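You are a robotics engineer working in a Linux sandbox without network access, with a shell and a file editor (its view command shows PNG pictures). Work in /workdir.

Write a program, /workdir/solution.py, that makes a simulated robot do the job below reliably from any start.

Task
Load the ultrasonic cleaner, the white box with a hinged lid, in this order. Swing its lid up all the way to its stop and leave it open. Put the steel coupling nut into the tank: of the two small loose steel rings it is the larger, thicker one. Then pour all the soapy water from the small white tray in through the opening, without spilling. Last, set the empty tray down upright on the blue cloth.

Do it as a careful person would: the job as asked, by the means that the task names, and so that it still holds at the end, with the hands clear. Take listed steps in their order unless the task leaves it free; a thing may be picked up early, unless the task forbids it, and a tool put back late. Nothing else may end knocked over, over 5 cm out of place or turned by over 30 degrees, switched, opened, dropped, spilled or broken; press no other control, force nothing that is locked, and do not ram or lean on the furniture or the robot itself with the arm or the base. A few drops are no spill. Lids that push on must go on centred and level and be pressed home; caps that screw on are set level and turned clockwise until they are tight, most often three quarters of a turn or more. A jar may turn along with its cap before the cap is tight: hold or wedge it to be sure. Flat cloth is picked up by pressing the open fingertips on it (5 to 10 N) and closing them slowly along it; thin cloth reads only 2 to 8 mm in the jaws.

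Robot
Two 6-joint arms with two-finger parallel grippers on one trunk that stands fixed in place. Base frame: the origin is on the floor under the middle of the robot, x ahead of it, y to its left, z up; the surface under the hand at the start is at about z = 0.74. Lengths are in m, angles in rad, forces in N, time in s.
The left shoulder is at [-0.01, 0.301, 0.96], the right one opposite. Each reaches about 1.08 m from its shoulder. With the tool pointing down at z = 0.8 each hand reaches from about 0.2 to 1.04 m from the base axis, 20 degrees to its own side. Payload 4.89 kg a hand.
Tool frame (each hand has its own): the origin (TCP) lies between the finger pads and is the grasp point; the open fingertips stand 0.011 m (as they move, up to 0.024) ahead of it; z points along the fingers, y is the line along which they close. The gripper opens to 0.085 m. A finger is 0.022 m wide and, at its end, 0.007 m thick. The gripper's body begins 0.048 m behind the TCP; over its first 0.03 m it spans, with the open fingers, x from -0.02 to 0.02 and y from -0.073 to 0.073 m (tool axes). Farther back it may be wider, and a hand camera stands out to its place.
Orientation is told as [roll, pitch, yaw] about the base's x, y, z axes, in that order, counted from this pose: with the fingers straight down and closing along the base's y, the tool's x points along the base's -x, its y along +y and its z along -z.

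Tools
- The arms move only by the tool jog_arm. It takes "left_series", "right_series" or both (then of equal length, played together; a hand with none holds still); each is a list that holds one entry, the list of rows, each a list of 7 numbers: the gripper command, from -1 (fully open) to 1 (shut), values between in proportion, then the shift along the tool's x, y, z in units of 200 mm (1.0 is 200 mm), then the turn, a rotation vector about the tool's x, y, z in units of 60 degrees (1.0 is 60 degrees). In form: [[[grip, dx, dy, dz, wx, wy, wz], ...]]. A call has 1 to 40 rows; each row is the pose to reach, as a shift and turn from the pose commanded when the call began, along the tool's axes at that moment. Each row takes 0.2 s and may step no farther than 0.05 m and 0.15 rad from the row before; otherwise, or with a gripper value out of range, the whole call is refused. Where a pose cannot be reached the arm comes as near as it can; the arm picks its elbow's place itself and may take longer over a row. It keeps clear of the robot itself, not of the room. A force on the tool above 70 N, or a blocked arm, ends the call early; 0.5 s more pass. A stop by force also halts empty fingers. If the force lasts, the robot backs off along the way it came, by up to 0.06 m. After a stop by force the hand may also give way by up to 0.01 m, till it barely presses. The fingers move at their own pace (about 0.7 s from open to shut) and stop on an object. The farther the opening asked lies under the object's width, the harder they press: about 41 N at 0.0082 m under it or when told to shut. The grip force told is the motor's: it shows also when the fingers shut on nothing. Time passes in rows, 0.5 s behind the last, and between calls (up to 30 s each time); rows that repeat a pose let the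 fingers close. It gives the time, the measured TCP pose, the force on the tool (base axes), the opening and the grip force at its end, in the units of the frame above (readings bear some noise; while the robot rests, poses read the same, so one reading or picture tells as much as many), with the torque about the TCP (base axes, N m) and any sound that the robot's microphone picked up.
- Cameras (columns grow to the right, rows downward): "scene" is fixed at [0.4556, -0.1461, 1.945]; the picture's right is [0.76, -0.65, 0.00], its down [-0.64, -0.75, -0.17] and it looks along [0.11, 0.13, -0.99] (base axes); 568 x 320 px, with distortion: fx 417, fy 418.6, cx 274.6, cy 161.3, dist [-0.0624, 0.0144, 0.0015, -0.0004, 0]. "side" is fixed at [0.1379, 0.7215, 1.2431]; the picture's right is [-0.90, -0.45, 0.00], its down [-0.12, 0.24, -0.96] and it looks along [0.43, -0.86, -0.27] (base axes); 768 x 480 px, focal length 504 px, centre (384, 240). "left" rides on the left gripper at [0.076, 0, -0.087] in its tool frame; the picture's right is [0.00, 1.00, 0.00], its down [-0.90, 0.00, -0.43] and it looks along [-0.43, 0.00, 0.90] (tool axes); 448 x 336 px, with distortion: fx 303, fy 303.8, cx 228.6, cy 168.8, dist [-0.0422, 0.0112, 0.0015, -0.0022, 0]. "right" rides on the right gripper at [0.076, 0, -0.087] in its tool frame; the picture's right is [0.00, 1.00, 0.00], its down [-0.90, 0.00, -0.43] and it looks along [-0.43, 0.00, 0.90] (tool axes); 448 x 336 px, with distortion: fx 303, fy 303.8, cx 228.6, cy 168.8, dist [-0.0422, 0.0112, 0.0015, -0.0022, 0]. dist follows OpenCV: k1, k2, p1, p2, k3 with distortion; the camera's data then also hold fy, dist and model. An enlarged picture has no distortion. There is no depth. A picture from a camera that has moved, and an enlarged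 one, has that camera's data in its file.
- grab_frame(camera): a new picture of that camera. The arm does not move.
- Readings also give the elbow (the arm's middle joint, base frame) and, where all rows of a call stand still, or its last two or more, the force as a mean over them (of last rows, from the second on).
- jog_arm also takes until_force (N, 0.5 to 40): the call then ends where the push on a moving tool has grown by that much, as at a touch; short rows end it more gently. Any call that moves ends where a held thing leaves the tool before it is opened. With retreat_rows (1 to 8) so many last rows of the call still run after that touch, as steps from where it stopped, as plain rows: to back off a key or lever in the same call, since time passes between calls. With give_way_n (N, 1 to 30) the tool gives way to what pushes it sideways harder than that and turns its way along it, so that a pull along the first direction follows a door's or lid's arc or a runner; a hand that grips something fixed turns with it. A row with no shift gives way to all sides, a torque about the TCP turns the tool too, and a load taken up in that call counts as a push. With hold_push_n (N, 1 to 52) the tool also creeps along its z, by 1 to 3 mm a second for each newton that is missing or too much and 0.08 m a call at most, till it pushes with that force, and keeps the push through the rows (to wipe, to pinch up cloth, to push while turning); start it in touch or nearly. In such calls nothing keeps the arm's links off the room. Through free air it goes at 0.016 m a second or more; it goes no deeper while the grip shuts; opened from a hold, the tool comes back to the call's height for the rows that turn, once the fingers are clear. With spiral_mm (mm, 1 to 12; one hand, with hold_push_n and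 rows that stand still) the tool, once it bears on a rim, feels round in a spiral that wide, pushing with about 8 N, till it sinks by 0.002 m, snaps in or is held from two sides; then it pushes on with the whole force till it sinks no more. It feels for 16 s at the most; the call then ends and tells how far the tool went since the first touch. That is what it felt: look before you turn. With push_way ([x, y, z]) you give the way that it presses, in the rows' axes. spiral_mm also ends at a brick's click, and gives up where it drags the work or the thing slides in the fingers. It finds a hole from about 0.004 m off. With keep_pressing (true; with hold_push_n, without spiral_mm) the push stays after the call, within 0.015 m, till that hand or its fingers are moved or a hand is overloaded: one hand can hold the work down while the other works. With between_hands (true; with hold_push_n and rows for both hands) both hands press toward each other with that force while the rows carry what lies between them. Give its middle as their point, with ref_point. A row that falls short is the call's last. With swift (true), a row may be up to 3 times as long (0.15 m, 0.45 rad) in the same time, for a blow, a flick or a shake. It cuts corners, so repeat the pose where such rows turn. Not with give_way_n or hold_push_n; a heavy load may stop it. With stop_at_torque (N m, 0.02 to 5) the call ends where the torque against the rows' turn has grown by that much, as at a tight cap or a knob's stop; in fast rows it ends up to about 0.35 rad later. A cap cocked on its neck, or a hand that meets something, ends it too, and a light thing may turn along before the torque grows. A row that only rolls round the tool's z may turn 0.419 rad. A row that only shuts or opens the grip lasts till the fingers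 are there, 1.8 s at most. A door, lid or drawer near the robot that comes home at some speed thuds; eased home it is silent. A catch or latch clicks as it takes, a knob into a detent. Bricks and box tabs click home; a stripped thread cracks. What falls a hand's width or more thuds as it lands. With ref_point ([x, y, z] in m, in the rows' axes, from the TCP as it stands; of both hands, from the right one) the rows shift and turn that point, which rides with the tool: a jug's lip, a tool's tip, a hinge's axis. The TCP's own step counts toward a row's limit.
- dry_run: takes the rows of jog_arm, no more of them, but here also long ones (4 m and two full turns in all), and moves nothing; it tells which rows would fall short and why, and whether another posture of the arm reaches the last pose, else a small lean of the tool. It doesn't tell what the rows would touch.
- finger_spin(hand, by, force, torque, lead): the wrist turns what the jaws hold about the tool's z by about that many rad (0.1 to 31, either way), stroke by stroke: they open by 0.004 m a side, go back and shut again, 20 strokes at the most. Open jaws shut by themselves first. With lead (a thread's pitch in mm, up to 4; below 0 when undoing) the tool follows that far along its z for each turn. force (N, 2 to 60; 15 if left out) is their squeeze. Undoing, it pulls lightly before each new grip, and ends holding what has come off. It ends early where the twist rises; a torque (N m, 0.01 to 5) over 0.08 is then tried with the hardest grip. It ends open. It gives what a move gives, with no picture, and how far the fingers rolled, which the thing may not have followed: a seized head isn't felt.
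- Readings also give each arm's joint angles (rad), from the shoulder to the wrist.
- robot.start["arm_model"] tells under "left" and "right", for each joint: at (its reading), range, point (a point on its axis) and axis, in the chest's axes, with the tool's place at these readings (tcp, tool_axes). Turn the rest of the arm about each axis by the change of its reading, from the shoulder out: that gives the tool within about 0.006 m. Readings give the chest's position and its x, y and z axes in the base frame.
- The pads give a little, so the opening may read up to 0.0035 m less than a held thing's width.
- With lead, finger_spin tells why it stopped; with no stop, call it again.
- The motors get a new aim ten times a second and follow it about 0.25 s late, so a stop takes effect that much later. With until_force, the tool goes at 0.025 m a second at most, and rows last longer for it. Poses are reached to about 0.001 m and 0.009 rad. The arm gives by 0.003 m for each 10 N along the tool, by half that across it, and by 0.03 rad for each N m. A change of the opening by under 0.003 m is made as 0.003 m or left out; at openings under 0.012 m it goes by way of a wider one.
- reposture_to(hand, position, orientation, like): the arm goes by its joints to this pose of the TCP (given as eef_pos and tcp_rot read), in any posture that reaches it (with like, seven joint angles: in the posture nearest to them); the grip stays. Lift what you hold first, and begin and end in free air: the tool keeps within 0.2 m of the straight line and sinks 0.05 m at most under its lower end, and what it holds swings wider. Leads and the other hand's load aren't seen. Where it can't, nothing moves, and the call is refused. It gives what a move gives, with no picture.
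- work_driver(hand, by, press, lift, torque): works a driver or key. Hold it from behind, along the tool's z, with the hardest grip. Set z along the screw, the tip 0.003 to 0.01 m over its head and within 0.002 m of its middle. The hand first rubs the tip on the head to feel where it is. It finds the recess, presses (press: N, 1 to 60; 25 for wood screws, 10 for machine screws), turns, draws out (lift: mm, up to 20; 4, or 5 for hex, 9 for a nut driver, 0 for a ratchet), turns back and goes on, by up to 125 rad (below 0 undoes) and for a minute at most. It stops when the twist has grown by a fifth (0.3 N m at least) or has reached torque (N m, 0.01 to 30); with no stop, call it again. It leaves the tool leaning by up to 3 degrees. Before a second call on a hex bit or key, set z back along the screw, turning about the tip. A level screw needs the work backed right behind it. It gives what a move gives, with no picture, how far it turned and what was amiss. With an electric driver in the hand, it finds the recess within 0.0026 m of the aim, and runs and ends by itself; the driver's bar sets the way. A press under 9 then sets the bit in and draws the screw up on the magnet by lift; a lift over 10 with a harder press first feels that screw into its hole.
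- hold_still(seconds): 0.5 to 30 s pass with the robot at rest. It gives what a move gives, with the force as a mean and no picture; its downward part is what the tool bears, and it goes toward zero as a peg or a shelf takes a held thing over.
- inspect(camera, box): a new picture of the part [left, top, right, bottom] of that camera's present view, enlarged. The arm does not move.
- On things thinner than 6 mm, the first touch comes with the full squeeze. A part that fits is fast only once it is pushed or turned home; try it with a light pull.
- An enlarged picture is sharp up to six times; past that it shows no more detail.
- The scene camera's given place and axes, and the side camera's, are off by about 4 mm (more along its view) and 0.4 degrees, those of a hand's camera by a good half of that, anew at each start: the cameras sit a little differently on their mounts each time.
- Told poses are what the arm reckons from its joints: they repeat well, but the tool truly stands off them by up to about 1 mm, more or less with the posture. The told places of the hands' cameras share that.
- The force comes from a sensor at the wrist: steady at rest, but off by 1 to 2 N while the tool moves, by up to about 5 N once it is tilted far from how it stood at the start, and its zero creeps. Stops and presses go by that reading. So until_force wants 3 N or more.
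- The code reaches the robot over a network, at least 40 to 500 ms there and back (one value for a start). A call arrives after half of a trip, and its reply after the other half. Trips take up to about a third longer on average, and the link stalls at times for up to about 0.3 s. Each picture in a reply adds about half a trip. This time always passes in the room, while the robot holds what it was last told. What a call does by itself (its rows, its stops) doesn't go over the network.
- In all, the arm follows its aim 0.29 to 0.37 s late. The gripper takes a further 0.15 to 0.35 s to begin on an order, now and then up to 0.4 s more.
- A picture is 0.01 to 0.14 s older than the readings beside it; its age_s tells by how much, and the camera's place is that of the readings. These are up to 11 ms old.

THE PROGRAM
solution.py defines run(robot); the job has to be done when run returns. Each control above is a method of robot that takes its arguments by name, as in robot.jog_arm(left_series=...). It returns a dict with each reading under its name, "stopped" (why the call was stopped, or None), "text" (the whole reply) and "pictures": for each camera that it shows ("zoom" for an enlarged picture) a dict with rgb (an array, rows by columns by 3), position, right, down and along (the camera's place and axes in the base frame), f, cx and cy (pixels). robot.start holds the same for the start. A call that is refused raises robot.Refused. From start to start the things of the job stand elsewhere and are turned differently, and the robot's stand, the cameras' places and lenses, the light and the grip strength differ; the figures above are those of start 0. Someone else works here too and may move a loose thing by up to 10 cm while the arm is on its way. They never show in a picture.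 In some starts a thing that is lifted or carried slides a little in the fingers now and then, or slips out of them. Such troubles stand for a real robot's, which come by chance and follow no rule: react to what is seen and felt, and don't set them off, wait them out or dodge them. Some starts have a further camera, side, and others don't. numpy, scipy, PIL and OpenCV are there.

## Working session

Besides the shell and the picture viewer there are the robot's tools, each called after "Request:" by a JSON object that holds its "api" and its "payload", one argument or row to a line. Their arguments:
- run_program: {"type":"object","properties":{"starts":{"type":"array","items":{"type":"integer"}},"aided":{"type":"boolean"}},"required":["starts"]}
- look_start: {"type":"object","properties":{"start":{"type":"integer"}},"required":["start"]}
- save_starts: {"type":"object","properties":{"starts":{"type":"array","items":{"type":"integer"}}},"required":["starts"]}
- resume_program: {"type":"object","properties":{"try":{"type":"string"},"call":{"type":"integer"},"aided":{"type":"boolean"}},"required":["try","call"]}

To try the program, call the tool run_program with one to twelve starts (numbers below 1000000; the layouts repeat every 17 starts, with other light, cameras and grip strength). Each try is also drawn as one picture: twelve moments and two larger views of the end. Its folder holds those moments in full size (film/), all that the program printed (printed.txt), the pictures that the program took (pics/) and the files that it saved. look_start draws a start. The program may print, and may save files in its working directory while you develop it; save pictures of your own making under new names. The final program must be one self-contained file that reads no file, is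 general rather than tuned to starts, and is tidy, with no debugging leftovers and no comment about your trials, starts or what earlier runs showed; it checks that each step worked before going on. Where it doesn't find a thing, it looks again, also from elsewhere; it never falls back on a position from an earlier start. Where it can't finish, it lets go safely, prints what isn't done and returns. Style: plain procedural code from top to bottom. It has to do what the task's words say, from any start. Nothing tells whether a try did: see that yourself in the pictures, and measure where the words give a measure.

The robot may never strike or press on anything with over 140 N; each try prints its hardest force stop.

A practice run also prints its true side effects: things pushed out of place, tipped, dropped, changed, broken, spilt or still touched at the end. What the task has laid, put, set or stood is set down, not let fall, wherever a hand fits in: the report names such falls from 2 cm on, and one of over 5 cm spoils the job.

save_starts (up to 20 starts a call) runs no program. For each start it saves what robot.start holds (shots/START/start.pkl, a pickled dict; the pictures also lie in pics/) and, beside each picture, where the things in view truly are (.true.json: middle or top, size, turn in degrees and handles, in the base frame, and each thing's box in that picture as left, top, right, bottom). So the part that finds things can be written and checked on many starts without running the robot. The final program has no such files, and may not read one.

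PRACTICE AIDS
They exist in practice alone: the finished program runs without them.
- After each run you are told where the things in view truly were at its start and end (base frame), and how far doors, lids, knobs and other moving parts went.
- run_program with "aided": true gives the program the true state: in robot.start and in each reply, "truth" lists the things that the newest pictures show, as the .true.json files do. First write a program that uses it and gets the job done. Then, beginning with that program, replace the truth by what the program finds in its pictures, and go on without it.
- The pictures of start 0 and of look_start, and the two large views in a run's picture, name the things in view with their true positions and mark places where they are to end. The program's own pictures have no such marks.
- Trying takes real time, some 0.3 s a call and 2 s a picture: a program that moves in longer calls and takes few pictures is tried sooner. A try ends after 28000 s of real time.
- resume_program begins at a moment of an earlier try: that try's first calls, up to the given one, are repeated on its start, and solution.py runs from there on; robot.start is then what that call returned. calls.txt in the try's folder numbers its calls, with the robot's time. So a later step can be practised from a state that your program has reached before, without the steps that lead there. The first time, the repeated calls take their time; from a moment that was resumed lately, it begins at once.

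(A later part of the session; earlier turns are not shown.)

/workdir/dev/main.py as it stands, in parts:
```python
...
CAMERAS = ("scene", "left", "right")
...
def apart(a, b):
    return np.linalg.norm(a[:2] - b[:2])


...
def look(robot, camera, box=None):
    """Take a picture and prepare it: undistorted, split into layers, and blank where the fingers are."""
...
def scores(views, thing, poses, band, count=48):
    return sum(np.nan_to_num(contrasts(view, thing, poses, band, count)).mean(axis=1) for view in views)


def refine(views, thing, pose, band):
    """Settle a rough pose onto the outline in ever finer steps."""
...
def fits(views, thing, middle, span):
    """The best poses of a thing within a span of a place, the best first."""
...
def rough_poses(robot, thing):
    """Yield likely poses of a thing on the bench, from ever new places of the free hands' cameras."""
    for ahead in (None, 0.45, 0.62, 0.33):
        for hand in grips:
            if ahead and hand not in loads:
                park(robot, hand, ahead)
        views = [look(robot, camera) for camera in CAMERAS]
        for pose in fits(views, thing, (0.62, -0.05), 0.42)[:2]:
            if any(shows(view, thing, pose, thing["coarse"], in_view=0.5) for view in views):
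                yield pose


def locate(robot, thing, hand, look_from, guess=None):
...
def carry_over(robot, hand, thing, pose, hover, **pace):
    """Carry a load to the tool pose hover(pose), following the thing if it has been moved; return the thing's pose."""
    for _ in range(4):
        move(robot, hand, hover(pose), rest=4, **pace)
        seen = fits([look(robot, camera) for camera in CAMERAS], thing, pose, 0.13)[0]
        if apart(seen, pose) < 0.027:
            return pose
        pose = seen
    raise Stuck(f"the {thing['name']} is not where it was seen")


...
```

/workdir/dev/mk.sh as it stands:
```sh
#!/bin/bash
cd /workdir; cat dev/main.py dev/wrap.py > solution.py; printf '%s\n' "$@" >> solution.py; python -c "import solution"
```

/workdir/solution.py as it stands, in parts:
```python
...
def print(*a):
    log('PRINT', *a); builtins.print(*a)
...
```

```bash
cd /workdir; python - <<'E'
p='/workdir/dev/main.py'
s=open(p).read()
old='''        seen = fits([look(robot, camera) for camera in CAMERAS], thing, pose, 0.13)[0]
        if apart(seen, pose) < 0.027:
            return pose
'''
new='''        views = [look(robot, camera) for camera in CAMERAS]
        seen, expected = fits(views, thing, pose, 0.13)[0], refine(views, thing, pose, 0.004)
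        moved, unmoved = scores(views, thing, np.array([seen, expected]), thing["coarse"] / 2)
        if apart(seen, pose) < 0.027 or moved < 1.3 * unmoved:
            return pose
'''
assert old in s
open(p,'w').write(s.replace(old,new))
E
awk 'length>120{print FILENAME": "FNR": "length}' dev/main.py; dev/mk.sh "FAKE += ['tank','pour','cloth']"
```

```text
(no output)
```

Request:
{"api": "run_program", "payload": {
  "starts": [200,205,209],
  "aided": true
}}

```text
start 200: the program ran to its end; ended at 248 s after 105 calls; force stops 0; side effects: none; picture: runs/022_start200/film.png
truly, at the start (base frame, m): ultrasonic cleaner lid middle [0.762, -0.246, 0.867], turned to -0.0 degrees (shut 0.0, open 100.0); coupling nut middle [0.898, -0.007, 0.748], turned -90.0 degrees; ultrasonic cleaner middle [0.771, -0.244, 0.802], turned -91.0 degrees; soapy water tray middle [0.537, -0.238, 0.761], turned 144.0 degrees; wiping cloth middle [0.417, 0.048, 0.741], its own corners [[0.294, 0.174, 0.741], [0.29, -0.065, 0.741], [0.531, -0.072, 0.741], [0.536, 0.167, 0.741]], 100% lying open
truly, at the end (base frame, m): ultrasonic cleaner lid middle [0.895, -0.249, 0.981], turned to 100.0 degrees (shut 0.0, open 100.0); coupling nut middle [0.778, -0.261, 0.789], turned -103.0 degrees; ultrasonic cleaner middle [0.771, -0.244, 0.802], turned -91.0 degrees; soapy water tray middle [0.42, 0.05, 0.762], turned 169.0 degrees; wiping cloth middle [0.417, 0.048, 0.741], its own corners [[0.294, 0.174, 0.741], [0.29, -0.065, 0.741], [0.531, -0.072, 0.741], [0.536, 0.167, 0.741]], 100% lying open; front organiser lid middle [0.697, 0.427, 0.896], turned to -0.0 degrees (shut 0.0, open 100.0); lid middle [0.59, 0.51, 0.829], turned -90.0 degrees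; second organiser lid middle [0.754, 0.427, 0.896], turned to -0.0 degrees (shut 0.0, open 100.0); lid middle [0.59, 0.59, 0.829], turned -90.0 degrees
truly, parts that move: ultrasonic cleaner lid turns from 0 (shut) to 100 (open) degrees: -0 at the start, -0 to 100 on the way, 100 at the end; front organiser lid turns from 0 (shut) to 100 (open) degrees: -0 at the start, -0 to -0 on the way, -0 at the end; lower rod holder bolt turns from 0 (shut) to 360 (open) degrees: 0 at the start, 0 to 0 on the way, 0 at the end; lower rod holder slides from 0 (shut) to 170 (open) mm: 0 at the start, 0 to 0 on the way, 0 at the end; upper rod holder bolt turns from 0 (shut) to 360 (open) degrees: 0 at the start, 0 to 0 on the way, 0 at the end; dewar bail turns from -152 (shut) to 152 (open) degrees: 150.3 at the start, 150.3 to 150.3 on the way, 150.3 at the end; second organiser lid turns from 0 (shut) to 100 (open) degrees: -0 at the start, -0 to -0 on the way, -0 at the end; third organiser lid turns from 0 (shut) to 100 (open) degrees: -0 at the start, -0 to -0 on the way, -0 at the end
Done: the lid is up, the nut and the water are in the tank, and the tray stands on the cloth.

start 205: the program ran to its end; ended at 224 s after 105 calls; force stops 0; side effects: none; picture: runs/022_start205/film.png
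truly, at the start (base frame, m): ultrasonic cleaner lid middle [0.762, -0.196, 0.867], turned to -0.0 degrees (shut 0.0, open 100.0); coupling nut middle [0.898, 0.042, 0.748], turned -90.0 degrees; ultrasonic cleaner middle [0.771, -0.194, 0.802], turned -92.0 degrees; soapy water tray middle [0.539, -0.163, 0.761], turned 43.0 degrees; wiping cloth middle [0.417, 0.098, 0.741], its own corners [[0.295, 0.224, 0.741], [0.29, -0.015, 0.741], [0.531, -0.022, 0.741], [0.536, 0.217, 0.741]], 100% lying open
truly, at the end (base frame, m): ultrasonic cleaner lid middle [0.895, -0.199, 0.981], turned to 100.0 degrees (shut 0.0, open 100.0); coupling nut middle [0.774, -0.209, 0.789], turned -106.0 degrees; ultrasonic cleaner middle [0.771, -0.194, 0.802], turned -92.0 degrees; soapy water tray middle [0.414, 0.102, 0.762], turned 60.0 degrees; wiping cloth middle [0.417, 0.098, 0.741], its own corners [[0.295, 0.224, 0.741], [0.29, -0.015, 0.741], [0.531, -0.022, 0.741], [0.536, 0.217, 0.741]], 100% lying open; front organiser lid middle [0.697, 0.477, 0.896], turned to -0.0 degrees (shut 0.0, open 100.0); lid middle [0.59, 0.56, 0.829], turned -90.0 degrees; second organiser lid middle [0.754, 0.477, 0.896], turned to -0.0 degrees (shut 0.0, open 100.0); lid middle [0.59, 0.64, 0.829], turned -90.0 degrees
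truly, parts that move: ultrasonic cleaner lid turns from 0 (shut) to 100 (open) degrees: -0 at the start, -0 to 100 on the way, 100 at the end; front organiser lid turns from 0 (shut) to 100 (open) degrees: -0 at the start, -0 to -0 on the way, -0 at the end; lower rod holder bolt turns from 0 (shut) to 360 (open) degrees: 0 at the start, 0 to 0 on the way, 0 at the end; lower rod holder slides from 0 (shut) to 170 (open) mm: 0 at the start, 0 to 0 on the way, 0 at the end; ultrasonic cleaner start key slides from 0 (shut) to 2 (open) mm: -0 at the start, -0 to -0 on the way, -0 at the end; upper rod holder bolt turns from 0 (shut) to 360 (open) degrees: 0 at the start, 0 to 0 on the way, 0 at the end; dewar bail turns from -152 (shut) to 152 (open) degrees: 150.3 at the start, 150.3 to 150.3 on the way, 150.3 at the end; second organiser lid turns from 0 (shut) to 100 (open) degrees: -0 at the start, -0 to -0 on the way, -0 at the end
Done: the lid is up, the nut and the water are in the tank, and the tray stands on the cloth.

start 209: the program ran to its end; ended at 262 s after 105 calls; force stops 0; side effects: none; picture: runs/022_start209/film.png
truly, at the start (base frame, m): ultrasonic cleaner lid middle [0.712, -0.196, 0.867], turned to -0.0 degrees (shut 0.0, open 100.0); coupling nut middle [0.848, 0.042, 0.748], turned -90.0 degrees; ultrasonic cleaner middle [0.721, -0.194, 0.802], turned -92.0 degrees; soapy water tray middle [0.505, -0.175, 0.761], turned 79.0 degrees; wiping cloth middle [0.367, 0.098, 0.741], its own corners [[0.245, 0.224, 0.741], [0.24, -0.015, 0.741], [0.481, -0.022, 0.741], [0.486, 0.217, 0.741]], 100% lying open
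truly, at the end (base frame, m): ultrasonic cleaner lid middle [0.845, -0.199, 0.981], turned to 100.0 degrees (shut 0.0, open 100.0); coupling nut middle [0.731, -0.21, 0.789], turned -105.0 degrees; ultrasonic cleaner middle [0.721, -0.194, 0.802], turned -92.0 degrees; soapy water tray middle [0.367, 0.098, 0.762], turned 60.0 degrees; wiping cloth middle [0.367, 0.098, 0.741], its own corners [[0.245, 0.224, 0.741], [0.24, -0.015, 0.741], [0.481, -0.022, 0.741], [0.486, 0.217, 0.741]], 100% lying open; front organiser lid middle [0.647, 0.477, 0.896], turned to -0.0 degrees (shut 0.0, open 100.0); lid middle [0.54, 0.56, 0.829], turned -90.0 degrees; second organiser lid middle [0.704, 0.477, 0.896], turned to -0.0 degrees (shut 0.0, open 100.0); lid middle [0.54, 0.64, 0.829], turned -90.0 degrees; centring ring middle [0.647, 0.373, 0.832], turned 70.0 degrees
truly, parts that move: ultrasonic cleaner lid turns from 0 (shut) to 100 (open) degrees: -0 at the start, -0 to 100 on the way, 100 at the end; front organiser lid turns from 0 (shut) to 100 (open) degrees: -0 at the start, -0 to -0 on the way, -0 at the end; second organiser lid turns from 0 (shut) to 100 (open) degrees: -0 at the start, -0 to -0 on the way, -0 at the end; lower rod holder bolt turns from 0 (shut) to 360 (open) degrees: 0 at the start, 0 to 0 on the way, 0 at the end; lower rod holder slides from 0 (shut) to 170 (open) mm: 0 at the start, 0 to 0 on the way, 0 at the end; ultrasonic cleaner start key slides from 0 (shut) to 2 (open) mm: -0 at the start, -0 to -0 on the way, -0 at the end; dewar bail turns from -152 (shut) to 152 (open) degrees: 150.3 at the start, 150.3 to 150.3 on the way, 150.3 at the end; third organiser lid turns from 0 (shut) to 100 (open) degrees: -0 at the start, -0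 to -0 on the way, -0 at the end
Done: the lid is up, the nut and the water are in the tank, and the tray stands on the cloth.
```

```bash
cd /workdir; for d in runs/022_*; do echo == $d; grep -E 'FAKE|FITS (cloth|open)|LOWER|PRINT' $d/log.txt | cut -c1-170; done
```

```text
== runs/022_start200
FAKE tank [-0.033 -0.05 ]
FITS open cleaner n3 from [ 0.737 -0.295] best [ 0.768 -0.251 -2.071] [0.39 0.27 0.45] second [ 0.786 -0.251] [0.24 0.22 0.29] off [-2.6 -6.8]
FITS open cleaner n3 from [ 0.768 -0.251] best [ 0.767 -0.25  -0.286] [0.29 0.38 0.5 ] second [ 0.805 -0.249] [0.24 0.23 0.26] off [-3.6 -6.1]
LOWER 0.0004
FITS cloth n3 from [ 0.62 -0.05] best [ 0.418  0.048 -1.558] [1.   0.46 0.27] second [0.417 0.048] [1.   0.46 0.27] off [ 0.6 -0.3]
FITS cloth n1 from [0.418 0.048] best [ 0.418  0.053 -2.146] [1.] second [0.418 0.052] [1.] off [0.9 4.7]
FAKE pour [-0.083 -0.016]
FITS open cleaner n3 from [ 0.687 -0.264] best [ 0.763 -0.239 -2.659] [0.37 0.38 0.07] second [ 0.813 -0.242] [0.37 0.2  0.  ] off [-7.8  4.5]
FITS open cleaner n3 from [ 0.763 -0.239] best [ 0.773 -0.243 -1.643] [0.41 0.26 0.2 ] second [ 0.748 -0.219] [0.35 0.21 0.15] off [2.  1.2]
FITS cloth n1 from [0.418 0.053] best [ 0.416  0.052 -1.764] [1.] second [0.418 0.05 ] [1.] off [-0.7  4.3]
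FAKE cloth [0.009 0.081]
FITS cloth n3 from [0.425 0.133] best [ 0.419  0.049 -1.764] [0.65 0.68 0.2 ] second [0.417 0.05 ] [0.64 0.69 0.2 ] off [1.9 1.4]
FITS cloth n3 from [0.419 0.049] best [ 0.418  0.051 88.281] [0.85 0.96 0.1 ] second [0.419 0.051] [0.85 0.96 0.1 ] off [1.5 3.4]
LOWER 0.0118
PRINT Done: the lid is up, the nut and the water are in the tank, and the tray stands on the cloth.
== runs/022_start205
FAKE tank [-0.031  0.065]
FITS open cleaner n3 from [ 0.739 -0.127] best [ 0.761 -0.196 -1.743] [0.27 0.3  0.44] second [ 0.806 -0.197] [0.15 0.27 0.25] off [-9.7 -1.7]
FITS open cleaner n3 from [ 0.761 -0.196] best [ 0.77  -0.197 -1.816] [0.17 0.45 0.45] second [ 0.784 -0.197] [0.17 0.36 0.32] off [-1.4 -2.6]
LOWER -0.0
FITS cloth n3 from [ 0.62 -0.05] best [ 0.411  0.101 -1.214] [0.77 0.56 0.23] second [0.411 0.101] [0.77 0.56 0.21] off [-6.3  3.2]
FITS cloth n1 from [0.411 0.101] best [ 0.419  0.098 88.437] [1.] second [0.419 0.099] [1.] off [ 1.6 -0.1]
FAKE pour [-0.067 -0.019]
FITS open cleaner n3 from [ 0.699 -0.215] best [ 0.762 -0.184 -1.517] [ 0.7   0.4  -0.01] second [ 0.74  -0.207] [0.42 0.33 0.06] off [-9.1 10.3]
FITS open cleaner n3 from [ 0.762 -0.184] best [ 0.77  -0.184 -1.26 ] [0.48 0.55 0.16] second [ 0.737 -0.207] [0.46 0.28 0.09] off [-1.2 10.2]
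FITS cloth n1 from [0.419 0.098] best [ 0.418  0.1   88.281] [1.] second [0.42  0.099] [1.] off [0.9 1.7]
FAKE cloth [-0.045 -0.035]
FITS cloth n3 from [0.373 0.064] best [ 0.415  0.102 89.175] [0.54 1.   0.19] second [0.415 0.101] [0.53 1.   0.19] off [-2.5  3.8]
FITS cloth n3 from [0.415 0.102] best [ 0.415  0.104 -1.764] [0.62 0.95 0.23] second [0.416 0.104] [0.6  0.95 0.23] off [-2.2  6.2]
LOWER 0.0025
PRINT Done: the lid is up, the nut and the water are in the tank, and the tray stands on the cloth.
== runs/022_start209
FAKE tank [-0.069  0.02 ]
FITS open cleaner n3 from [ 0.651 -0.177] best [ 0.719 -0.196 -1.044] [0.61 0.46 0.47] second [ 0.75  -0.197] [0.44 0.23 0.18] off [-1.6 -2.3]
FITS open cleaner n3 from [ 0.719 -0.196] best [ 0.72  -0.197 -1.013] [0.57 0.49 0.47] second [ 0.751 -0.202] [0.38 0.35 0.27] off [-1.4 -2.6]
LOWER 0.0004
FITS cloth n3 from [ 0.62 -0.05] best [ 0.367  0.096 -1.764] [0.92 0.44 0.21] second [0.368 0.096] [0.92 0.44 0.21] off [ 0.  -2.3]
FITS cloth n1 from [0.367 0.096] best [ 0.368  0.095 87.937] [0.98] second [0.368 0.096] [0.97] off [ 0.6 -2.7]
FAKE pour [-0.066 -0.064]
FITS open cleaner n3 from [ 0.653 -0.26 ] best [ 0.723 -0.195 -3.351] [0.72 0.62 0.06] second [ 0.742 -0.196] [0.5  0.37 0.04] off [ 2.  -1.3]
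FITS open cleaner n3 from [ 0.723 -0.195] best [ 0.722 -0.196  0.439] [0.58 0.57 0.26] second [ 0.696 -0.217] [0.29 0.37 0.2 ] off [ 0.9 -1.7]
FITS cloth n1 from [0.368 0.095] best [ 0.367  0.096 -1.764] [0.96] second [0.368 0.095] [0.95] off [ 0.2 -2.4]
FAKE cloth [-0.03   0.019]
FITS cloth n3 from [0.337 0.115] best [ 0.367  0.097 88.533] [0.53 0.85 0.14] second [0.368 0.097] [0.53 0.85 0.14] off [ 0.4 -0.6]
FITS cloth n3 from [0.367 0.097] best [ 0.366  0.097 89.175] [0.62 0.89 0.18] second [0.366 0.094] [0.54 0.84 0.21] off [-0.6 -1.2]
LOWER 0.0015
PRINT Done: the lid is up, the nut and the water are in the tank, and the tray stands on the cloth.
```

```bash
cd /workdir; cp dev/main.py solution.py; python -c "import solution"; wc -l solution.py; grep -nE 'open\(|pickle|truth|FAKE|start [0-9]|trial|debug' solution.py; awk 'length>120{print FILENAME": "FNR": "length}' solution.py; sed -n '/^def carry_over/,/^def rings/p' solution.py; python -c "print([(s,s%17) for s in range(300,324)])"
```

```text
770 solution.py
def carry_over(robot, hand, thing, pose, hover, **pace):
    """Carry a load to the tool pose hover(pose), following the thing if it has been moved; return the thing's pose."""
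    for _ in range(4):
        move(robot, hand, hover(pose), rest=4, **pace)
        views = [look(robot, camera) for camera in CAMERAS]
        seen, expected = fits(views, thing, pose, 0.13)[0], refine(views, thing, pose, 0.004)
        moved, unmoved = scores(views, thing, np.array([seen, expected]), thing["coarse"] / 2)
        if apart(seen, pose) < 0.027 or moved < 1.3 * unmoved:
            return pose
        pose = seen
    raise Stuck(f"the {thing['name']} is not where it was seen")


def over_cleaner(cleaner):
    return viewpoint(on(cleaner, -0.06, 0, CLEANER_TOP), 0.34, cleaner[2], -8)


def over_tray(tray):
    return viewpoint(on(tray, 0, 0, TRAY_RIM), 0.38, tray[2], 0)


def beside_cloth(cloth):
    """A view of cloth and cleaner from the left, far enough ahead that the arm's blue shoulder hides neither."""
    return viewpoint(np.array([max(cloth[0], 0.46) + 0.06, cloth[1], TABLE]), 0.70, -78, 28)


def rings(view, middle, span, floor):
[(300, 11), (301, 12), (302, 13), (303, 14), (304, 15), (305, 16), (306, 0), (307, 1), (308, 2), (309, 3), (310, 4), (311, 5), (312, 6), (313, 7), (314, 8), (315, 9), (316, 10), (317, 11), (318, 12), (319, 13), (320, 14), (321, 15), (322, 16), (323, 0)]
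```

Request:
{"api": "run_program", "payload": {
  "starts": [300,301,302,303,304,305,306,307,308]
}}

```text
start 300: the program ran to its end; ended at 224 s after 92 calls; force stops 0; side effects: none; picture: runs/023_start300/film.png
truly, at the start (base frame, m): ultrasonic cleaner lid middle [0.712, -0.246, 0.867], turned to -0.0 degrees (shut 0.0, open 100.0); coupling nut middle [0.848, -0.008, 0.748], turned -90.0 degrees; ultrasonic cleaner middle [0.721, -0.244, 0.802], turned -92.0 degrees; soapy water tray middle [0.528, -0.231, 0.761], turned -86.0 degrees; wiping cloth middle [0.367, 0.048, 0.741], its own corners [[0.244, 0.174, 0.741], [0.24, -0.065, 0.741], [0.481, -0.072, 0.741], [0.486, 0.167, 0.741]], 100% lying open
truly, at the end (base frame, m): ultrasonic cleaner lid middle [0.845, -0.249, 0.981], turned to 100.0 degrees (shut 0.0, open 100.0); coupling nut middle [0.73, -0.256, 0.789], turned -100.0 degrees; ultrasonic cleaner middle [0.721, -0.244, 0.802], turned -92.0 degrees; soapy water tray middle [0.358, 0.052, 0.762], turned -10.0 degrees; wiping cloth middle [0.367, 0.048, 0.741], its own corners [[0.244, 0.174, 0.741], [0.24, -0.065, 0.741], [0.481, -0.072, 0.741], [0.486, 0.167, 0.741]], 100% lying open; front organiser lid middle [0.647, 0.427, 0.896], turned to -0.0 degrees (shut 0.0, open 100.0); lid middle [0.54, 0.51, 0.829], turned -90.0 degrees; second organiser lid middle [0.704, 0.427, 0.896], turned to -0.0 degrees (shut 0.0, open 100.0); centring ring middle [0.645, 0.375, 0.832], turned 30.0 degrees; lid middle [0.54, 0.59, 0.829], turned -90.0 degrees; centring ring middle [0.647, 0.323, 0.832], turned 70.0 degrees; third organiser lid middle [0.761, 0.427, 0.896], turned to -0.0 degrees (shut 0.0,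 open 100.0)
truly, parts that move: ultrasonic cleaner lid turns from 0 (shut) to 100 (open) degrees: -0 at the start, -0 to 100 on the way, 100 at the end; front organiser lid turns from 0 (shut) to 100 (open) degrees: -0 at the start, -0 to -0 on the way, -0 at the end; second organiser lid turns from 0 (shut) to 100 (open) degrees: -0 at the start, -0 to -0 on the way, -0 at the end; lower rod holder bolt turns from 0 (shut) to 360 (open) degrees: 0 at the start, 0 to 0 on the way, 0 at the end; lower rod holder slides from 0 (shut) to 170 (open) mm: 0 at the start, 0 to 0 on the way, 0 at the end; ultrasonic cleaner start key slides from 0 (shut) to 2 (open) mm: -0 at the start, -0 to -0 on the way, -0 at the end; upper rod holder bolt turns from 0 (shut) to 360 (open) degrees: 0 at the start, 0 to 0 on the way, 0 at the end; dewar bail turns from -152 (shut) to 152 (open) degrees: 150.3 at the start, 150.3 to 150.3 on the way, 150.3 at the end
Done: the lid is up, the nut and the water are in the tank, and the tray stands on the cloth.

start 301: the program ran to its end; ended at 203 s after 91 calls; force stops 0; side effects: none; picture: runs/023_start301/film.png
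truly, at the start (base frame, m): ultrasonic cleaner lid middle [0.812, -0.196, 0.867], turned to -0.0 degrees (shut 0.0, open 100.0); coupling nut middle [0.948, 0.042, 0.748], turned -90.0 degrees; ultrasonic cleaner middle [0.821, -0.194, 0.802], turned -92.0 degrees; soapy water tray middle [0.61, -0.224, 0.761], turned -96.0 degrees; wiping cloth middle [0.467, 0.098, 0.741], its own corners [[0.345, 0.224, 0.741], [0.34, -0.015, 0.741], [0.581, -0.022, 0.741], [0.586, 0.217, 0.741]], 100% lying open
truly, at the end (base frame, m): ultrasonic cleaner lid middle [0.945, -0.199, 0.981], turned to 100.0 degrees (shut 0.0, open 100.0); coupling nut middle [0.829, -0.212, 0.789], turned -108.0 degrees; ultrasonic cleaner middle [0.821, -0.194, 0.802], turned -92.0 degrees; soapy water tray middle [0.466, 0.1, 0.762], turned -120.0 degrees; wiping cloth middle [0.467, 0.098, 0.741], its own corners [[0.344, 0.224, 0.741], [0.34, -0.015, 0.741], [0.581, -0.022, 0.741], [0.586, 0.217, 0.741]], 100% lying open; front organiser lid middle [0.747, 0.477, 0.896], turned to -0.0 degrees (shut 0.0, open 100.0); lid middle [0.64, 0.56, 0.829], turned -90.0 degrees
truly, parts that move: ultrasonic cleaner lid turns from 0 (shut) to 100 (open) degrees: -0 at the start, -0 to 100 on the way, 100 at the end; lower rod holder bolt turns from 0 (shut) to 360 (open) degrees: 0 at the start, 0 to 0 on the way, 0 at the end; lower rod holder slides from 0 (shut) to 170 (open) mm: 0 at the start, 0 to 0 on the way, 0 at the end; ultrasonic cleaner start key slides from 0 (shut) to 2 (open) mm: -0 at the start, -0 to -0 on the way, -0 at the end; dewar bail turns from -152 (shut) to 152 (open) degrees: 150.3 at the start, 150.3 to 150.3 on the way, 150.3 at the end; front organiser lid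 turns from 0 (shut) to 100 (open) degrees: -0 at the start, -0 to -0 on the way, -0 at the end; second organiser lid turns from 0 (shut) to 100 (open) degrees: -0 at the start, -0 to -0 on the way, -0 at the end; third organiser lid turns from 0 (shut) to 100 (open) degrees: -0 at the start, -0 to -0 on the way, -0 at the end
Done: the lid is up, the nut and the water are in the tank, and the tray stands on the cloth.

start 302: the program ran to its end; ended at 207 s after 93 calls; force stops 0; side effects: none; picture: runs/023_start302/film.png
truly, at the start (base frame, m): ultrasonic cleaner lid middle [0.762, -0.246, 0.867], turned to -0.0 degrees (shut 0.0, open 100.0); coupling nut middle [0.898, -0.007, 0.748], turned -90.0 degrees; ultrasonic cleaner middle [0.771, -0.244, 0.802], turned -91.0 degrees; soapy water tray middle [0.537, -0.238, 0.761], turned 144.0 degrees; wiping cloth middle [0.417, 0.048, 0.741], its own corners [[0.294, 0.174, 0.741], [0.29, -0.065, 0.741], [0.531, -0.072, 0.741], [0.536, 0.167, 0.741]], 100% lying open
truly, at the end (base frame, m): ultrasonic cleaner lid middle [0.895, -0.249, 0.981], turned to 100.0 degrees (shut 0.0, open 100.0); coupling nut middle [0.781, -0.259, 0.789], turned -103.0 degrees; ultrasonic cleaner middle [0.771, -0.244, 0.802], turned -91.0 degrees; soapy water tray middle [0.409, 0.047, 0.762], turned 169.0 degrees; wiping cloth middle [0.417, 0.048, 0.741], its own corners [[0.294, 0.174, 0.741], [0.29, -0.065, 0.741], [0.531, -0.072, 0.741], [0.536, 0.167, 0.741]], 100% lying open; front organiser lid middle [0.697, 0.427, 0.896], turned to -0.0 degrees (shut 0.0, open 100.0); second organiser lid middle [0.754, 0.427, 0.896], turned to -0.0 degrees (shut 0.0, open 100.0)
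truly, parts that move: ultrasonic cleaner lid turns from 0 (shut) to 100 (open) degrees: -0 at the start, -0 to 100 on the way, 100 at the end; front organiser lid turns from 0 (shut) to 100 (open) degrees: -0 at the start, -0 to -0 on the way, -0 at the end; lower rod holder bolt turns from 0 (shut) to 360 (open) degrees: 0 at the start, 0 to 0 on the way, 0 at the end; lower rod holder slides from 0 (shut) to 170 (open) mm: 0 at the start, 0 to 0 on the way, 0 at the end; ultrasonic cleaner start key slides from 0 (shut) to 2 (open) mm: -0 at the start, -0 to -0 on the way, -0 at the end; dewar bail turns from -152 (shut) to 152 (open) degrees: 150.3 at the start, 150.3 to 150.3 on the way, 150.3 at the end; second organiser lid turns from 0 (shut) to 100 (open) degrees: -0 at the start, -0 to -0 on the way, -0 at the end; third organiser lid turns from 0 (shut) to 100 (open) degrees: -0 at the start, -0 to -0 on the way, -0 at the end
Done: the lid is up, the nut and the water are in the tank, and the tray stands on the cloth.

start 303: the program ran to its end; ended at 209 s after 93 calls; force stops 0; side effects: none; picture: runs/023_start303/film.png
truly, at the start (base frame, m): ultrasonic cleaner lid middle [0.812, -0.246, 0.867], turned to -0.0 degrees (shut 0.0, open 100.0); coupling nut middle [0.948, -0.007, 0.748], turned -90.0 degrees; ultrasonic cleaner middle [0.821, -0.244, 0.802], turned -91.0 degrees; soapy water tray middle [0.618, -0.195, 0.761], turned -94.0 degrees; wiping cloth middle [0.467, 0.048, 0.741], its own corners [[0.344, 0.174, 0.741], [0.34, -0.065, 0.741], [0.581, -0.072, 0.741], [0.586, 0.167, 0.741]], 100% lying open
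truly, at the end (base frame, m): ultrasonic cleaner lid middle [0.945, -0.249, 0.981], turned to 100.0 degrees (shut 0.0, open 100.0); coupling nut middle [0.828, -0.259, 0.789], turned -105.0 degrees; ultrasonic cleaner middle [0.821, -0.244, 0.802], turned -91.0 degrees; soapy water tray middle [0.471, 0.049, 0.762], turned -120.0 degrees; wiping cloth middle [0.467, 0.048, 0.741], its own corners [[0.345, 0.174, 0.741], [0.34, -0.065, 0.741], [0.581, -0.072, 0.741], [0.586, 0.167, 0.741]], 100% lying open; front organiser lid middle [0.747, 0.427, 0.896], turned to -0.0 degrees (shut 0.0, open 100.0); lid middle [0.64, 0.51, 0.829], turned -90.0 degrees
truly, parts that move: ultrasonic cleaner lid turns from 0 (shut) to 100 (open) degrees: -0 at the start, -0 to 100 on the way, 100 at the end; lower rod holder bolt turns from 0 (shut) to 360 (open) degrees: 0 at the start, 0 to 0 on the way, 0 at the end; lower rod holder slides from 0 (shut) to 170 (open) mm: 0 at the start, 0 to 0 on the way, 0 at the end; ultrasonic cleaner start key slides from 0 (shut) to 2 (open) mm: -0 at the start, -0 to -0 on the way, -0 at the end; dewar bail turns from -152 (shut) to 152 (open) degrees: 150.3 at the start, 150.3 to 150.3 on the way, 150.3 at the end; front organiser lid turns from 0 (shut) to 100 (open) degrees: -0 at the start, -0 to -0 on the way, -0 at the end; second organiser lid turns from 0 (shut) to 100 (open) degrees: -0 at the start, -0 to -0 on the way, -0 at the end; third organiser lid turns from 0 (shut) to 100 (open) degrees: -0 at the start, -0 to -0 on the way, -0 at the end
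Done: the lid is up, the nut and the water are in the tank, and the tray stands on the cloth.

start 304: the program ran to its end; ended at 230 s after 93 calls; force stops 0; side effects: none; picture: runs/023_start304/film.png
truly, at the start (base frame, m): ultrasonic cleaner lid middle [0.762, -0.196, 0.867], turned to -0.0 degrees (shut 0.0, open 100.0); coupling nut middle [0.898, 0.042, 0.748], turned -90.0 degrees; ultrasonic cleaner middle [0.771, -0.194, 0.802], turned -92.0 degrees; soapy water tray middle [0.546, -0.177, 0.761], turned -105.0 degrees; wiping cloth middle [0.417, 0.098, 0.741], its own corners [[0.295, 0.224, 0.741], [0.29, -0.015, 0.741], [0.531, -0.022, 0.741], [0.536, 0.217, 0.741]], 100% lying open
truly, at the end (base frame, m): ultrasonic cleaner lid middle [0.895, -0.199, 0.981], turned to 100.0 degrees (shut 0.0, open 100.0); coupling nut middle [0.781, -0.209, 0.789], turned -105.0 degrees; ultrasonic cleaner middle [0.771, -0.194, 0.802], turned -92.0 degrees; soapy water tray middle [0.409, 0.095, 0.762], turned -120.0 degrees; wiping cloth middle [0.417, 0.098, 0.741], its own corners [[0.295, 0.224, 0.741], [0.29, -0.015, 0.741], [0.531, -0.022, 0.741], [0.536, 0.217, 0.741]], 100% lying open; front organiser lid middle [0.697, 0.477, 0.896], turned to -0.0 degrees (shut 0.0, open 100.0); lid middle [0.59, 0.56, 0.829], turned -90.0 degrees; second organiser lid middle [0.754, 0.477, 0.896], turned to -0.0 degrees (shut 0.0, open 100.0)
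truly, parts that move: ultrasonic cleaner lid turns from 0 (shut) to 100 (open) degrees: -0 at the start, -0 to 100 on the way, 100 at the end; front organiser lid turns from 0 (shut) to 100 (open) degrees: -0 at the start, -0 to -0 on the way, -0 at the end; lower rod holder bolt turns from 0 (shut) to 360 (open) degrees: 0 at the start, 0 to 0 on the way, 0 at the end; lower rod holder slides from 0 (shut) to 170 (open) mm: 0 at the start, 0 to 0 on the way, 0 at the end; ultrasonic cleaner start key slides from 0 (shut) to 2 (open) mm: -0 at the start, -0 to -0 on the way, -0 at the end; upper rod holder bolt turns from 0 (shut) to 360 (open) degrees: 0 at the start, 0 to 0 on the way, 0 at the end; dewar bail turns from -152 (shut) to 152 (open) degrees: 150.3 at the start, 150.3 to 150.3 on the way, 150.3 at the end; second organiser lid turns from 0 (shut) to 100 (open) degrees: -0 at the start, -0 to -0 on the way, -0 at the end
Done: the lid is up, the nut and the water are in the tank, and the tray stands on the cloth.

start 305: the program ran to its end; ended at 225 s after 92 calls; force stops 0; side effects: none; picture: runs/023_start305/film.png
truly, at the start (base frame, m): ultrasonic cleaner lid middle [0.712, -0.146, 0.867], turned to -0.0 degrees (shut 0.0, open 100.0); coupling nut middle [0.848, 0.092, 0.748], turned -90.0 degrees; ultrasonic cleaner middle [0.721, -0.144, 0.802], turned -92.0 degrees; soapy water tray middle [0.486, -0.202, 0.761], turned 84.0 degrees; wiping cloth middle [0.367, 0.148, 0.741], its own corners [[0.245, 0.274, 0.741], [0.24, 0.035, 0.741], [0.481, 0.028, 0.741], [0.486, 0.267, 0.741]], 100% lying open
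truly, at the end (base frame, m): ultrasonic cleaner lid middle [0.845, -0.149, 0.981], turned to 100.0 degrees (shut 0.0, open 100.0); coupling nut middle [0.728, -0.158, 0.789], turned -104.0 degrees; ultrasonic cleaner middle [0.721, -0.144, 0.802], turned -92.0 degrees; soapy water tray middle [0.373, 0.156, 0.762], turned 59.0 degrees; wiping cloth middle [0.367, 0.148, 0.741], its own corners [[0.245, 0.274, 0.741], [0.24, 0.035, 0.741], [0.481, 0.028, 0.741], [0.486, 0.267, 0.741]], 100% lying open; front organiser lid middle [0.647, 0.527, 0.896], turned to -0.0 degrees (shut 0.0, open 100.0); second organiser lid middle [0.704, 0.527, 0.896], turned to -0.0 degrees (shut 0.0, open 100.0); centring ring middle [0.647, 0.423, 0.832], turned 70.0 degrees
truly, parts that move: ultrasonic cleaner lid turns from 0 (shut) to 100 (open) degrees: -0 at the start, -0 to 100 on the way, 100 at the end; front organiser lid turns from 0 (shut) to 100 (open) degrees: -0 at the start, -0 to -0 on the way, -0 at the end; lower rod holder bolt turns from 0 (shut) to 360 (open) degrees: 0 at the start, 0 to 0 on the way, 0 at the end; lower rod holder slides from 0 (shut) to 170 (open) mm: 0 at the start, 0 to 0 on the way, 0 at the end; ultrasonic cleaner start key slides from 0 (shut) to 2 (open) mm: -0 at the start, -0 to -0 on the way, -0 at the end; upper rod holder bolt turns from 0 (shut) to 360 (open) degrees: 0 at the start, 0 to 0 on the way, 0 at the end; dewar bail turns from -152 (shut) to 152 (open) degrees: 150.3 at the start, 150.3 to 150.3 on the way, 150.3 at the end; second organiser lid turns from 0 (shut) to 100 (open) degrees: -0 at the start, -0 to -0 on the way, -0 at the end
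Done: the lid is up, the nut and the water are in the tank, and the tray stands on the cloth.

start 306: the program ran to its end; ended at 242 s after 93 calls; force stops 0; side effects: none; picture: runs/023_start306/film.png
truly, at the start (base frame, m): ultrasonic cleaner lid middle [0.762, -0.196, 0.867], turned to -0.0 degrees (shut 0.0, open 100.0); coupling nut middle [0.898, 0.042, 0.748], turned -90.0 degrees; ultrasonic cleaner middle [0.771, -0.194, 0.802], turned -92.0 degrees; soapy water tray middle [0.554, -0.184, 0.761], turned 5.0 degrees; wiping cloth middle [0.417, 0.098, 0.741], its own corners [[0.295, 0.224, 0.741], [0.29, -0.015, 0.741], [0.531, -0.022, 0.741], [0.536, 0.217, 0.741]], 100% lying open
truly, at the end (base frame, m): ultrasonic cleaner lid middle [0.895, -0.199, 0.981], turned to 100.0 degrees (shut 0.0, open 100.0); coupling nut middle [0.779, -0.209, 0.789], turned -97.0 degrees; ultrasonic cleaner middle [0.771, -0.194, 0.802], turned -92.0 degrees; soapy water tray middle [0.412, 0.104, 0.762], turned 60.0 degrees; wiping cloth middle [0.417, 0.098, 0.741], its own corners [[0.295, 0.224, 0.741], [0.29, -0.015, 0.741], [0.531, -0.022, 0.741], [0.536, 0.217, 0.741]], 100% lying open; front organiser lid middle [0.697, 0.477, 0.896], turned to -0.0 degrees (shut 0.0, open 100.0); lid middle [0.59, 0.56, 0.829], turned -90.0 degrees; second organiser lid middle [0.754, 0.477, 0.896], turned to -0.0 degrees (shut 0.0, open 100.0); lid middle [0.59, 0.64, 0.829], turned -90.0 degrees
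truly, parts that move: ultrasonic cleaner lid turns from 0 (shut) to 100 (open) degrees: -0 at the start, -0 to 100 on the way, 100 at the end; front organiser lid turns from 0 (shut) to 100 (open) degrees: -0 at the start, -0 to -0 on the way, -0 at the end; lower rod holder bolt turns from 0 (shut) to 360 (open) degrees: 0 at the start, 0 to 0 on the way, 0 at the end; lower rod holder slides from 0 (shut) to 170 (open) mm: 0 at the start, 0 to 0 on the way, 0 at the end; ultrasonic cleaner start key slides from 0 (shut) to 2 (open) mm: -0 at the start, -0 to -0 on the way, -0 at the end; upper rod holder bolt turns from 0 (shut) to 360 (open) degrees: 0 at the start, 0 to 0 on the way, 0 at the end; dewar bail turns from -152 (shut) to 152 (open) degrees: 150.3 at the start, 150.3 to 150.3 on the way, 150.3 at the end; second organiser lid turns from 0 (shut) to 100 (open) degrees: -0 at the start, -0 to -0 on the way, -0 at the end
Done: the lid is up, the nut and the water are in the tank, and the tray stands on the cloth.

start 307: the program ran to its end; ended at 213 s after 94 calls; force stops 0; side effects: none; picture: runs/023_start307/film.png
truly, at the start (base frame, m): ultrasonic cleaner lid middle [0.762, -0.196, 0.867], turned to -0.0 degrees (shut 0.0, open 100.0); coupling nut middle [0.898, 0.042, 0.748], turned -90.0 degrees; ultrasonic cleaner middle [0.771, -0.194, 0.802], turned -92.0 degrees; soapy water tray middle [0.539, -0.163, 0.761], turned 43.0 degrees; wiping cloth middle [0.417, 0.098, 0.741], its own corners [[0.295, 0.224, 0.741], [0.29, -0.015, 0.741], [0.531, -0.022, 0.741], [0.536, 0.217, 0.741]], 100% lying open
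truly, at the end (base frame, m): ultrasonic cleaner lid middle [0.895, -0.199, 0.981], turned to 100.0 degrees (shut 0.0, open 100.0); coupling nut middle [0.779, -0.206, 0.789], turned -105.0 degrees; ultrasonic cleaner middle [0.771, -0.194, 0.802], turned -92.0 degrees; soapy water tray middle [0.418, 0.103, 0.762], turned 60.0 degrees; wiping cloth middle [0.417, 0.098, 0.741], its own corners [[0.295, 0.224, 0.741], [0.29, -0.015, 0.741], [0.531, -0.022, 0.741], [0.536, 0.217, 0.741]], 100% lying open; front organiser lid middle [0.697, 0.477, 0.896], turned to -0.0 degrees (shut 0.0, open 100.0); lid middle [0.59, 0.56, 0.829], turned -90.0 degrees; second organiser lid middle [0.754, 0.477, 0.896], turned to -0.0 degrees (shut 0.0, open 100.0); lid middle [0.59, 0.64, 0.829], turned -90.0 degrees
truly, parts that move: ultrasonic cleaner lid turns from 0 (shut) to 100 (open) degrees: -0 at the start, -0 to 100 on the way, 100 at the end; front organiser lid turns from 0 (shut) to 100 (open) degrees: -0 at the start, -0 to -0 on the way, -0 at the end; lower rod holder bolt turns from 0 (shut) to 360 (open) degrees: 0 at the start, 0 to 0 on the way, 0 at the end; lower rod holder slides from 0 (shut) to 170 (open) mm: 0 at the start, 0 to 0 on the way, 0 at the end; ultrasonic cleaner start key slides from 0 (shut) to 2 (open) mm: -0 at the start, -0 to -0 on the way, -0 at the end; dewar bail turns from -152 (shut) to 152 (open) degrees: 150.3 at the start, 150.3 to 150.3 on the way, 150.3 at the end; second organiser lid turns from 0 (shut) to 100 (open) degrees: -0 at the start, -0 to -0 on the way, -0 at the end; third organiser lid turns from 0 (shut) to 100 (open) degrees: -0 at the start, -0 to -0 on the way, -0 at the end
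Done: the lid is up, the nut and the water are in the tank, and the tray stands on the cloth.

start 308: the program ran to its end; ended at 216 s after 95 calls; force stops 0; side effects: none; picture: runs/023_start308/film.png
truly, at the start (base frame, m): ultrasonic cleaner lid middle [0.762, -0.246, 0.867], turned to -0.0 degrees (shut 0.0, open 100.0); coupling nut middle [0.898, -0.008, 0.748], turned -90.0 degrees; ultrasonic cleaner middle [0.771, -0.244, 0.802], turned -92.0 degrees; soapy water tray middle [0.534, -0.292, 0.761], turned -141.0 degrees; wiping cloth middle [0.417, 0.048, 0.741], its own corners [[0.294, 0.174, 0.741], [0.29, -0.065, 0.741], [0.531, -0.072, 0.741], [0.536, 0.167, 0.741]], 100% lying open
truly, at the end (base frame, m): ultrasonic cleaner lid middle [0.895, -0.249, 0.981], turned to 100.0 degrees (shut 0.0, open 100.0); coupling nut middle [0.779, -0.259, 0.789], turned -102.0 degrees; ultrasonic cleaner middle [0.771, -0.244, 0.802], turned -92.0 degrees; soapy water tray middle [0.412, 0.051, 0.762], turned -120.0 degrees; wiping cloth middle [0.417, 0.048, 0.741], its own corners [[0.294, 0.174, 0.741], [0.29, -0.065, 0.741], [0.531, -0.072, 0.741], [0.536, 0.167, 0.741]], 100% lying open; front organiser lid middle [0.697, 0.427, 0.896], turned to -0.0 degrees (shut 0.0, open 100.0); lid middle [0.59, 0.51, 0.829], turned -90.0 degrees; second organiser lid middle [0.754, 0.427, 0.896], turned to -0.0 degrees (shut 0.0, open 100.0); lid middle [0.59, 0.59, 0.829], turned -90.0 degrees
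truly, parts that move: ultrasonic cleaner lid turns from 0 (shut) to 100 (open) degrees: -0 at the start, -0 to 100 on the way, 100 at the end; front organiser lid turns from 0 (shut) to 100 (open) degrees: -0 at the start, -0 to -0 on the way, -0 at the end; lower rod holder bolt turns from 0 (shut) to 360 (open) degrees: 0 at the start, 0 to 0 on the way, 0 at the end; lower rod holder slides from 0 (shut) to 170 (open) mm: 0 at the start, 0 to 0 on the way, 0 at the end; ultrasonic cleaner start key slides from 0 (shut) to 2 (open) mm: -0 at the start, -0 to -0 on the way, -0 at the end; upper rod holder bolt turns from 0 (shut) to 360 (open) degrees: 0 at the start, 0 to 0 on the way, 0 at the end; dewar bail turns from -152 (shut) to 152 (open) degrees: 150.3 at the start, 150.3 to 150.3 on the way, 150.3 at the end; second organiser lid turns from 0 (shut) to 100 (open) degrees: -0 at the start, -0 to -0 on the way, -0 at the end
Done: the lid is up, the nut and the water are in the tank, and the tray stands on the cloth.
```

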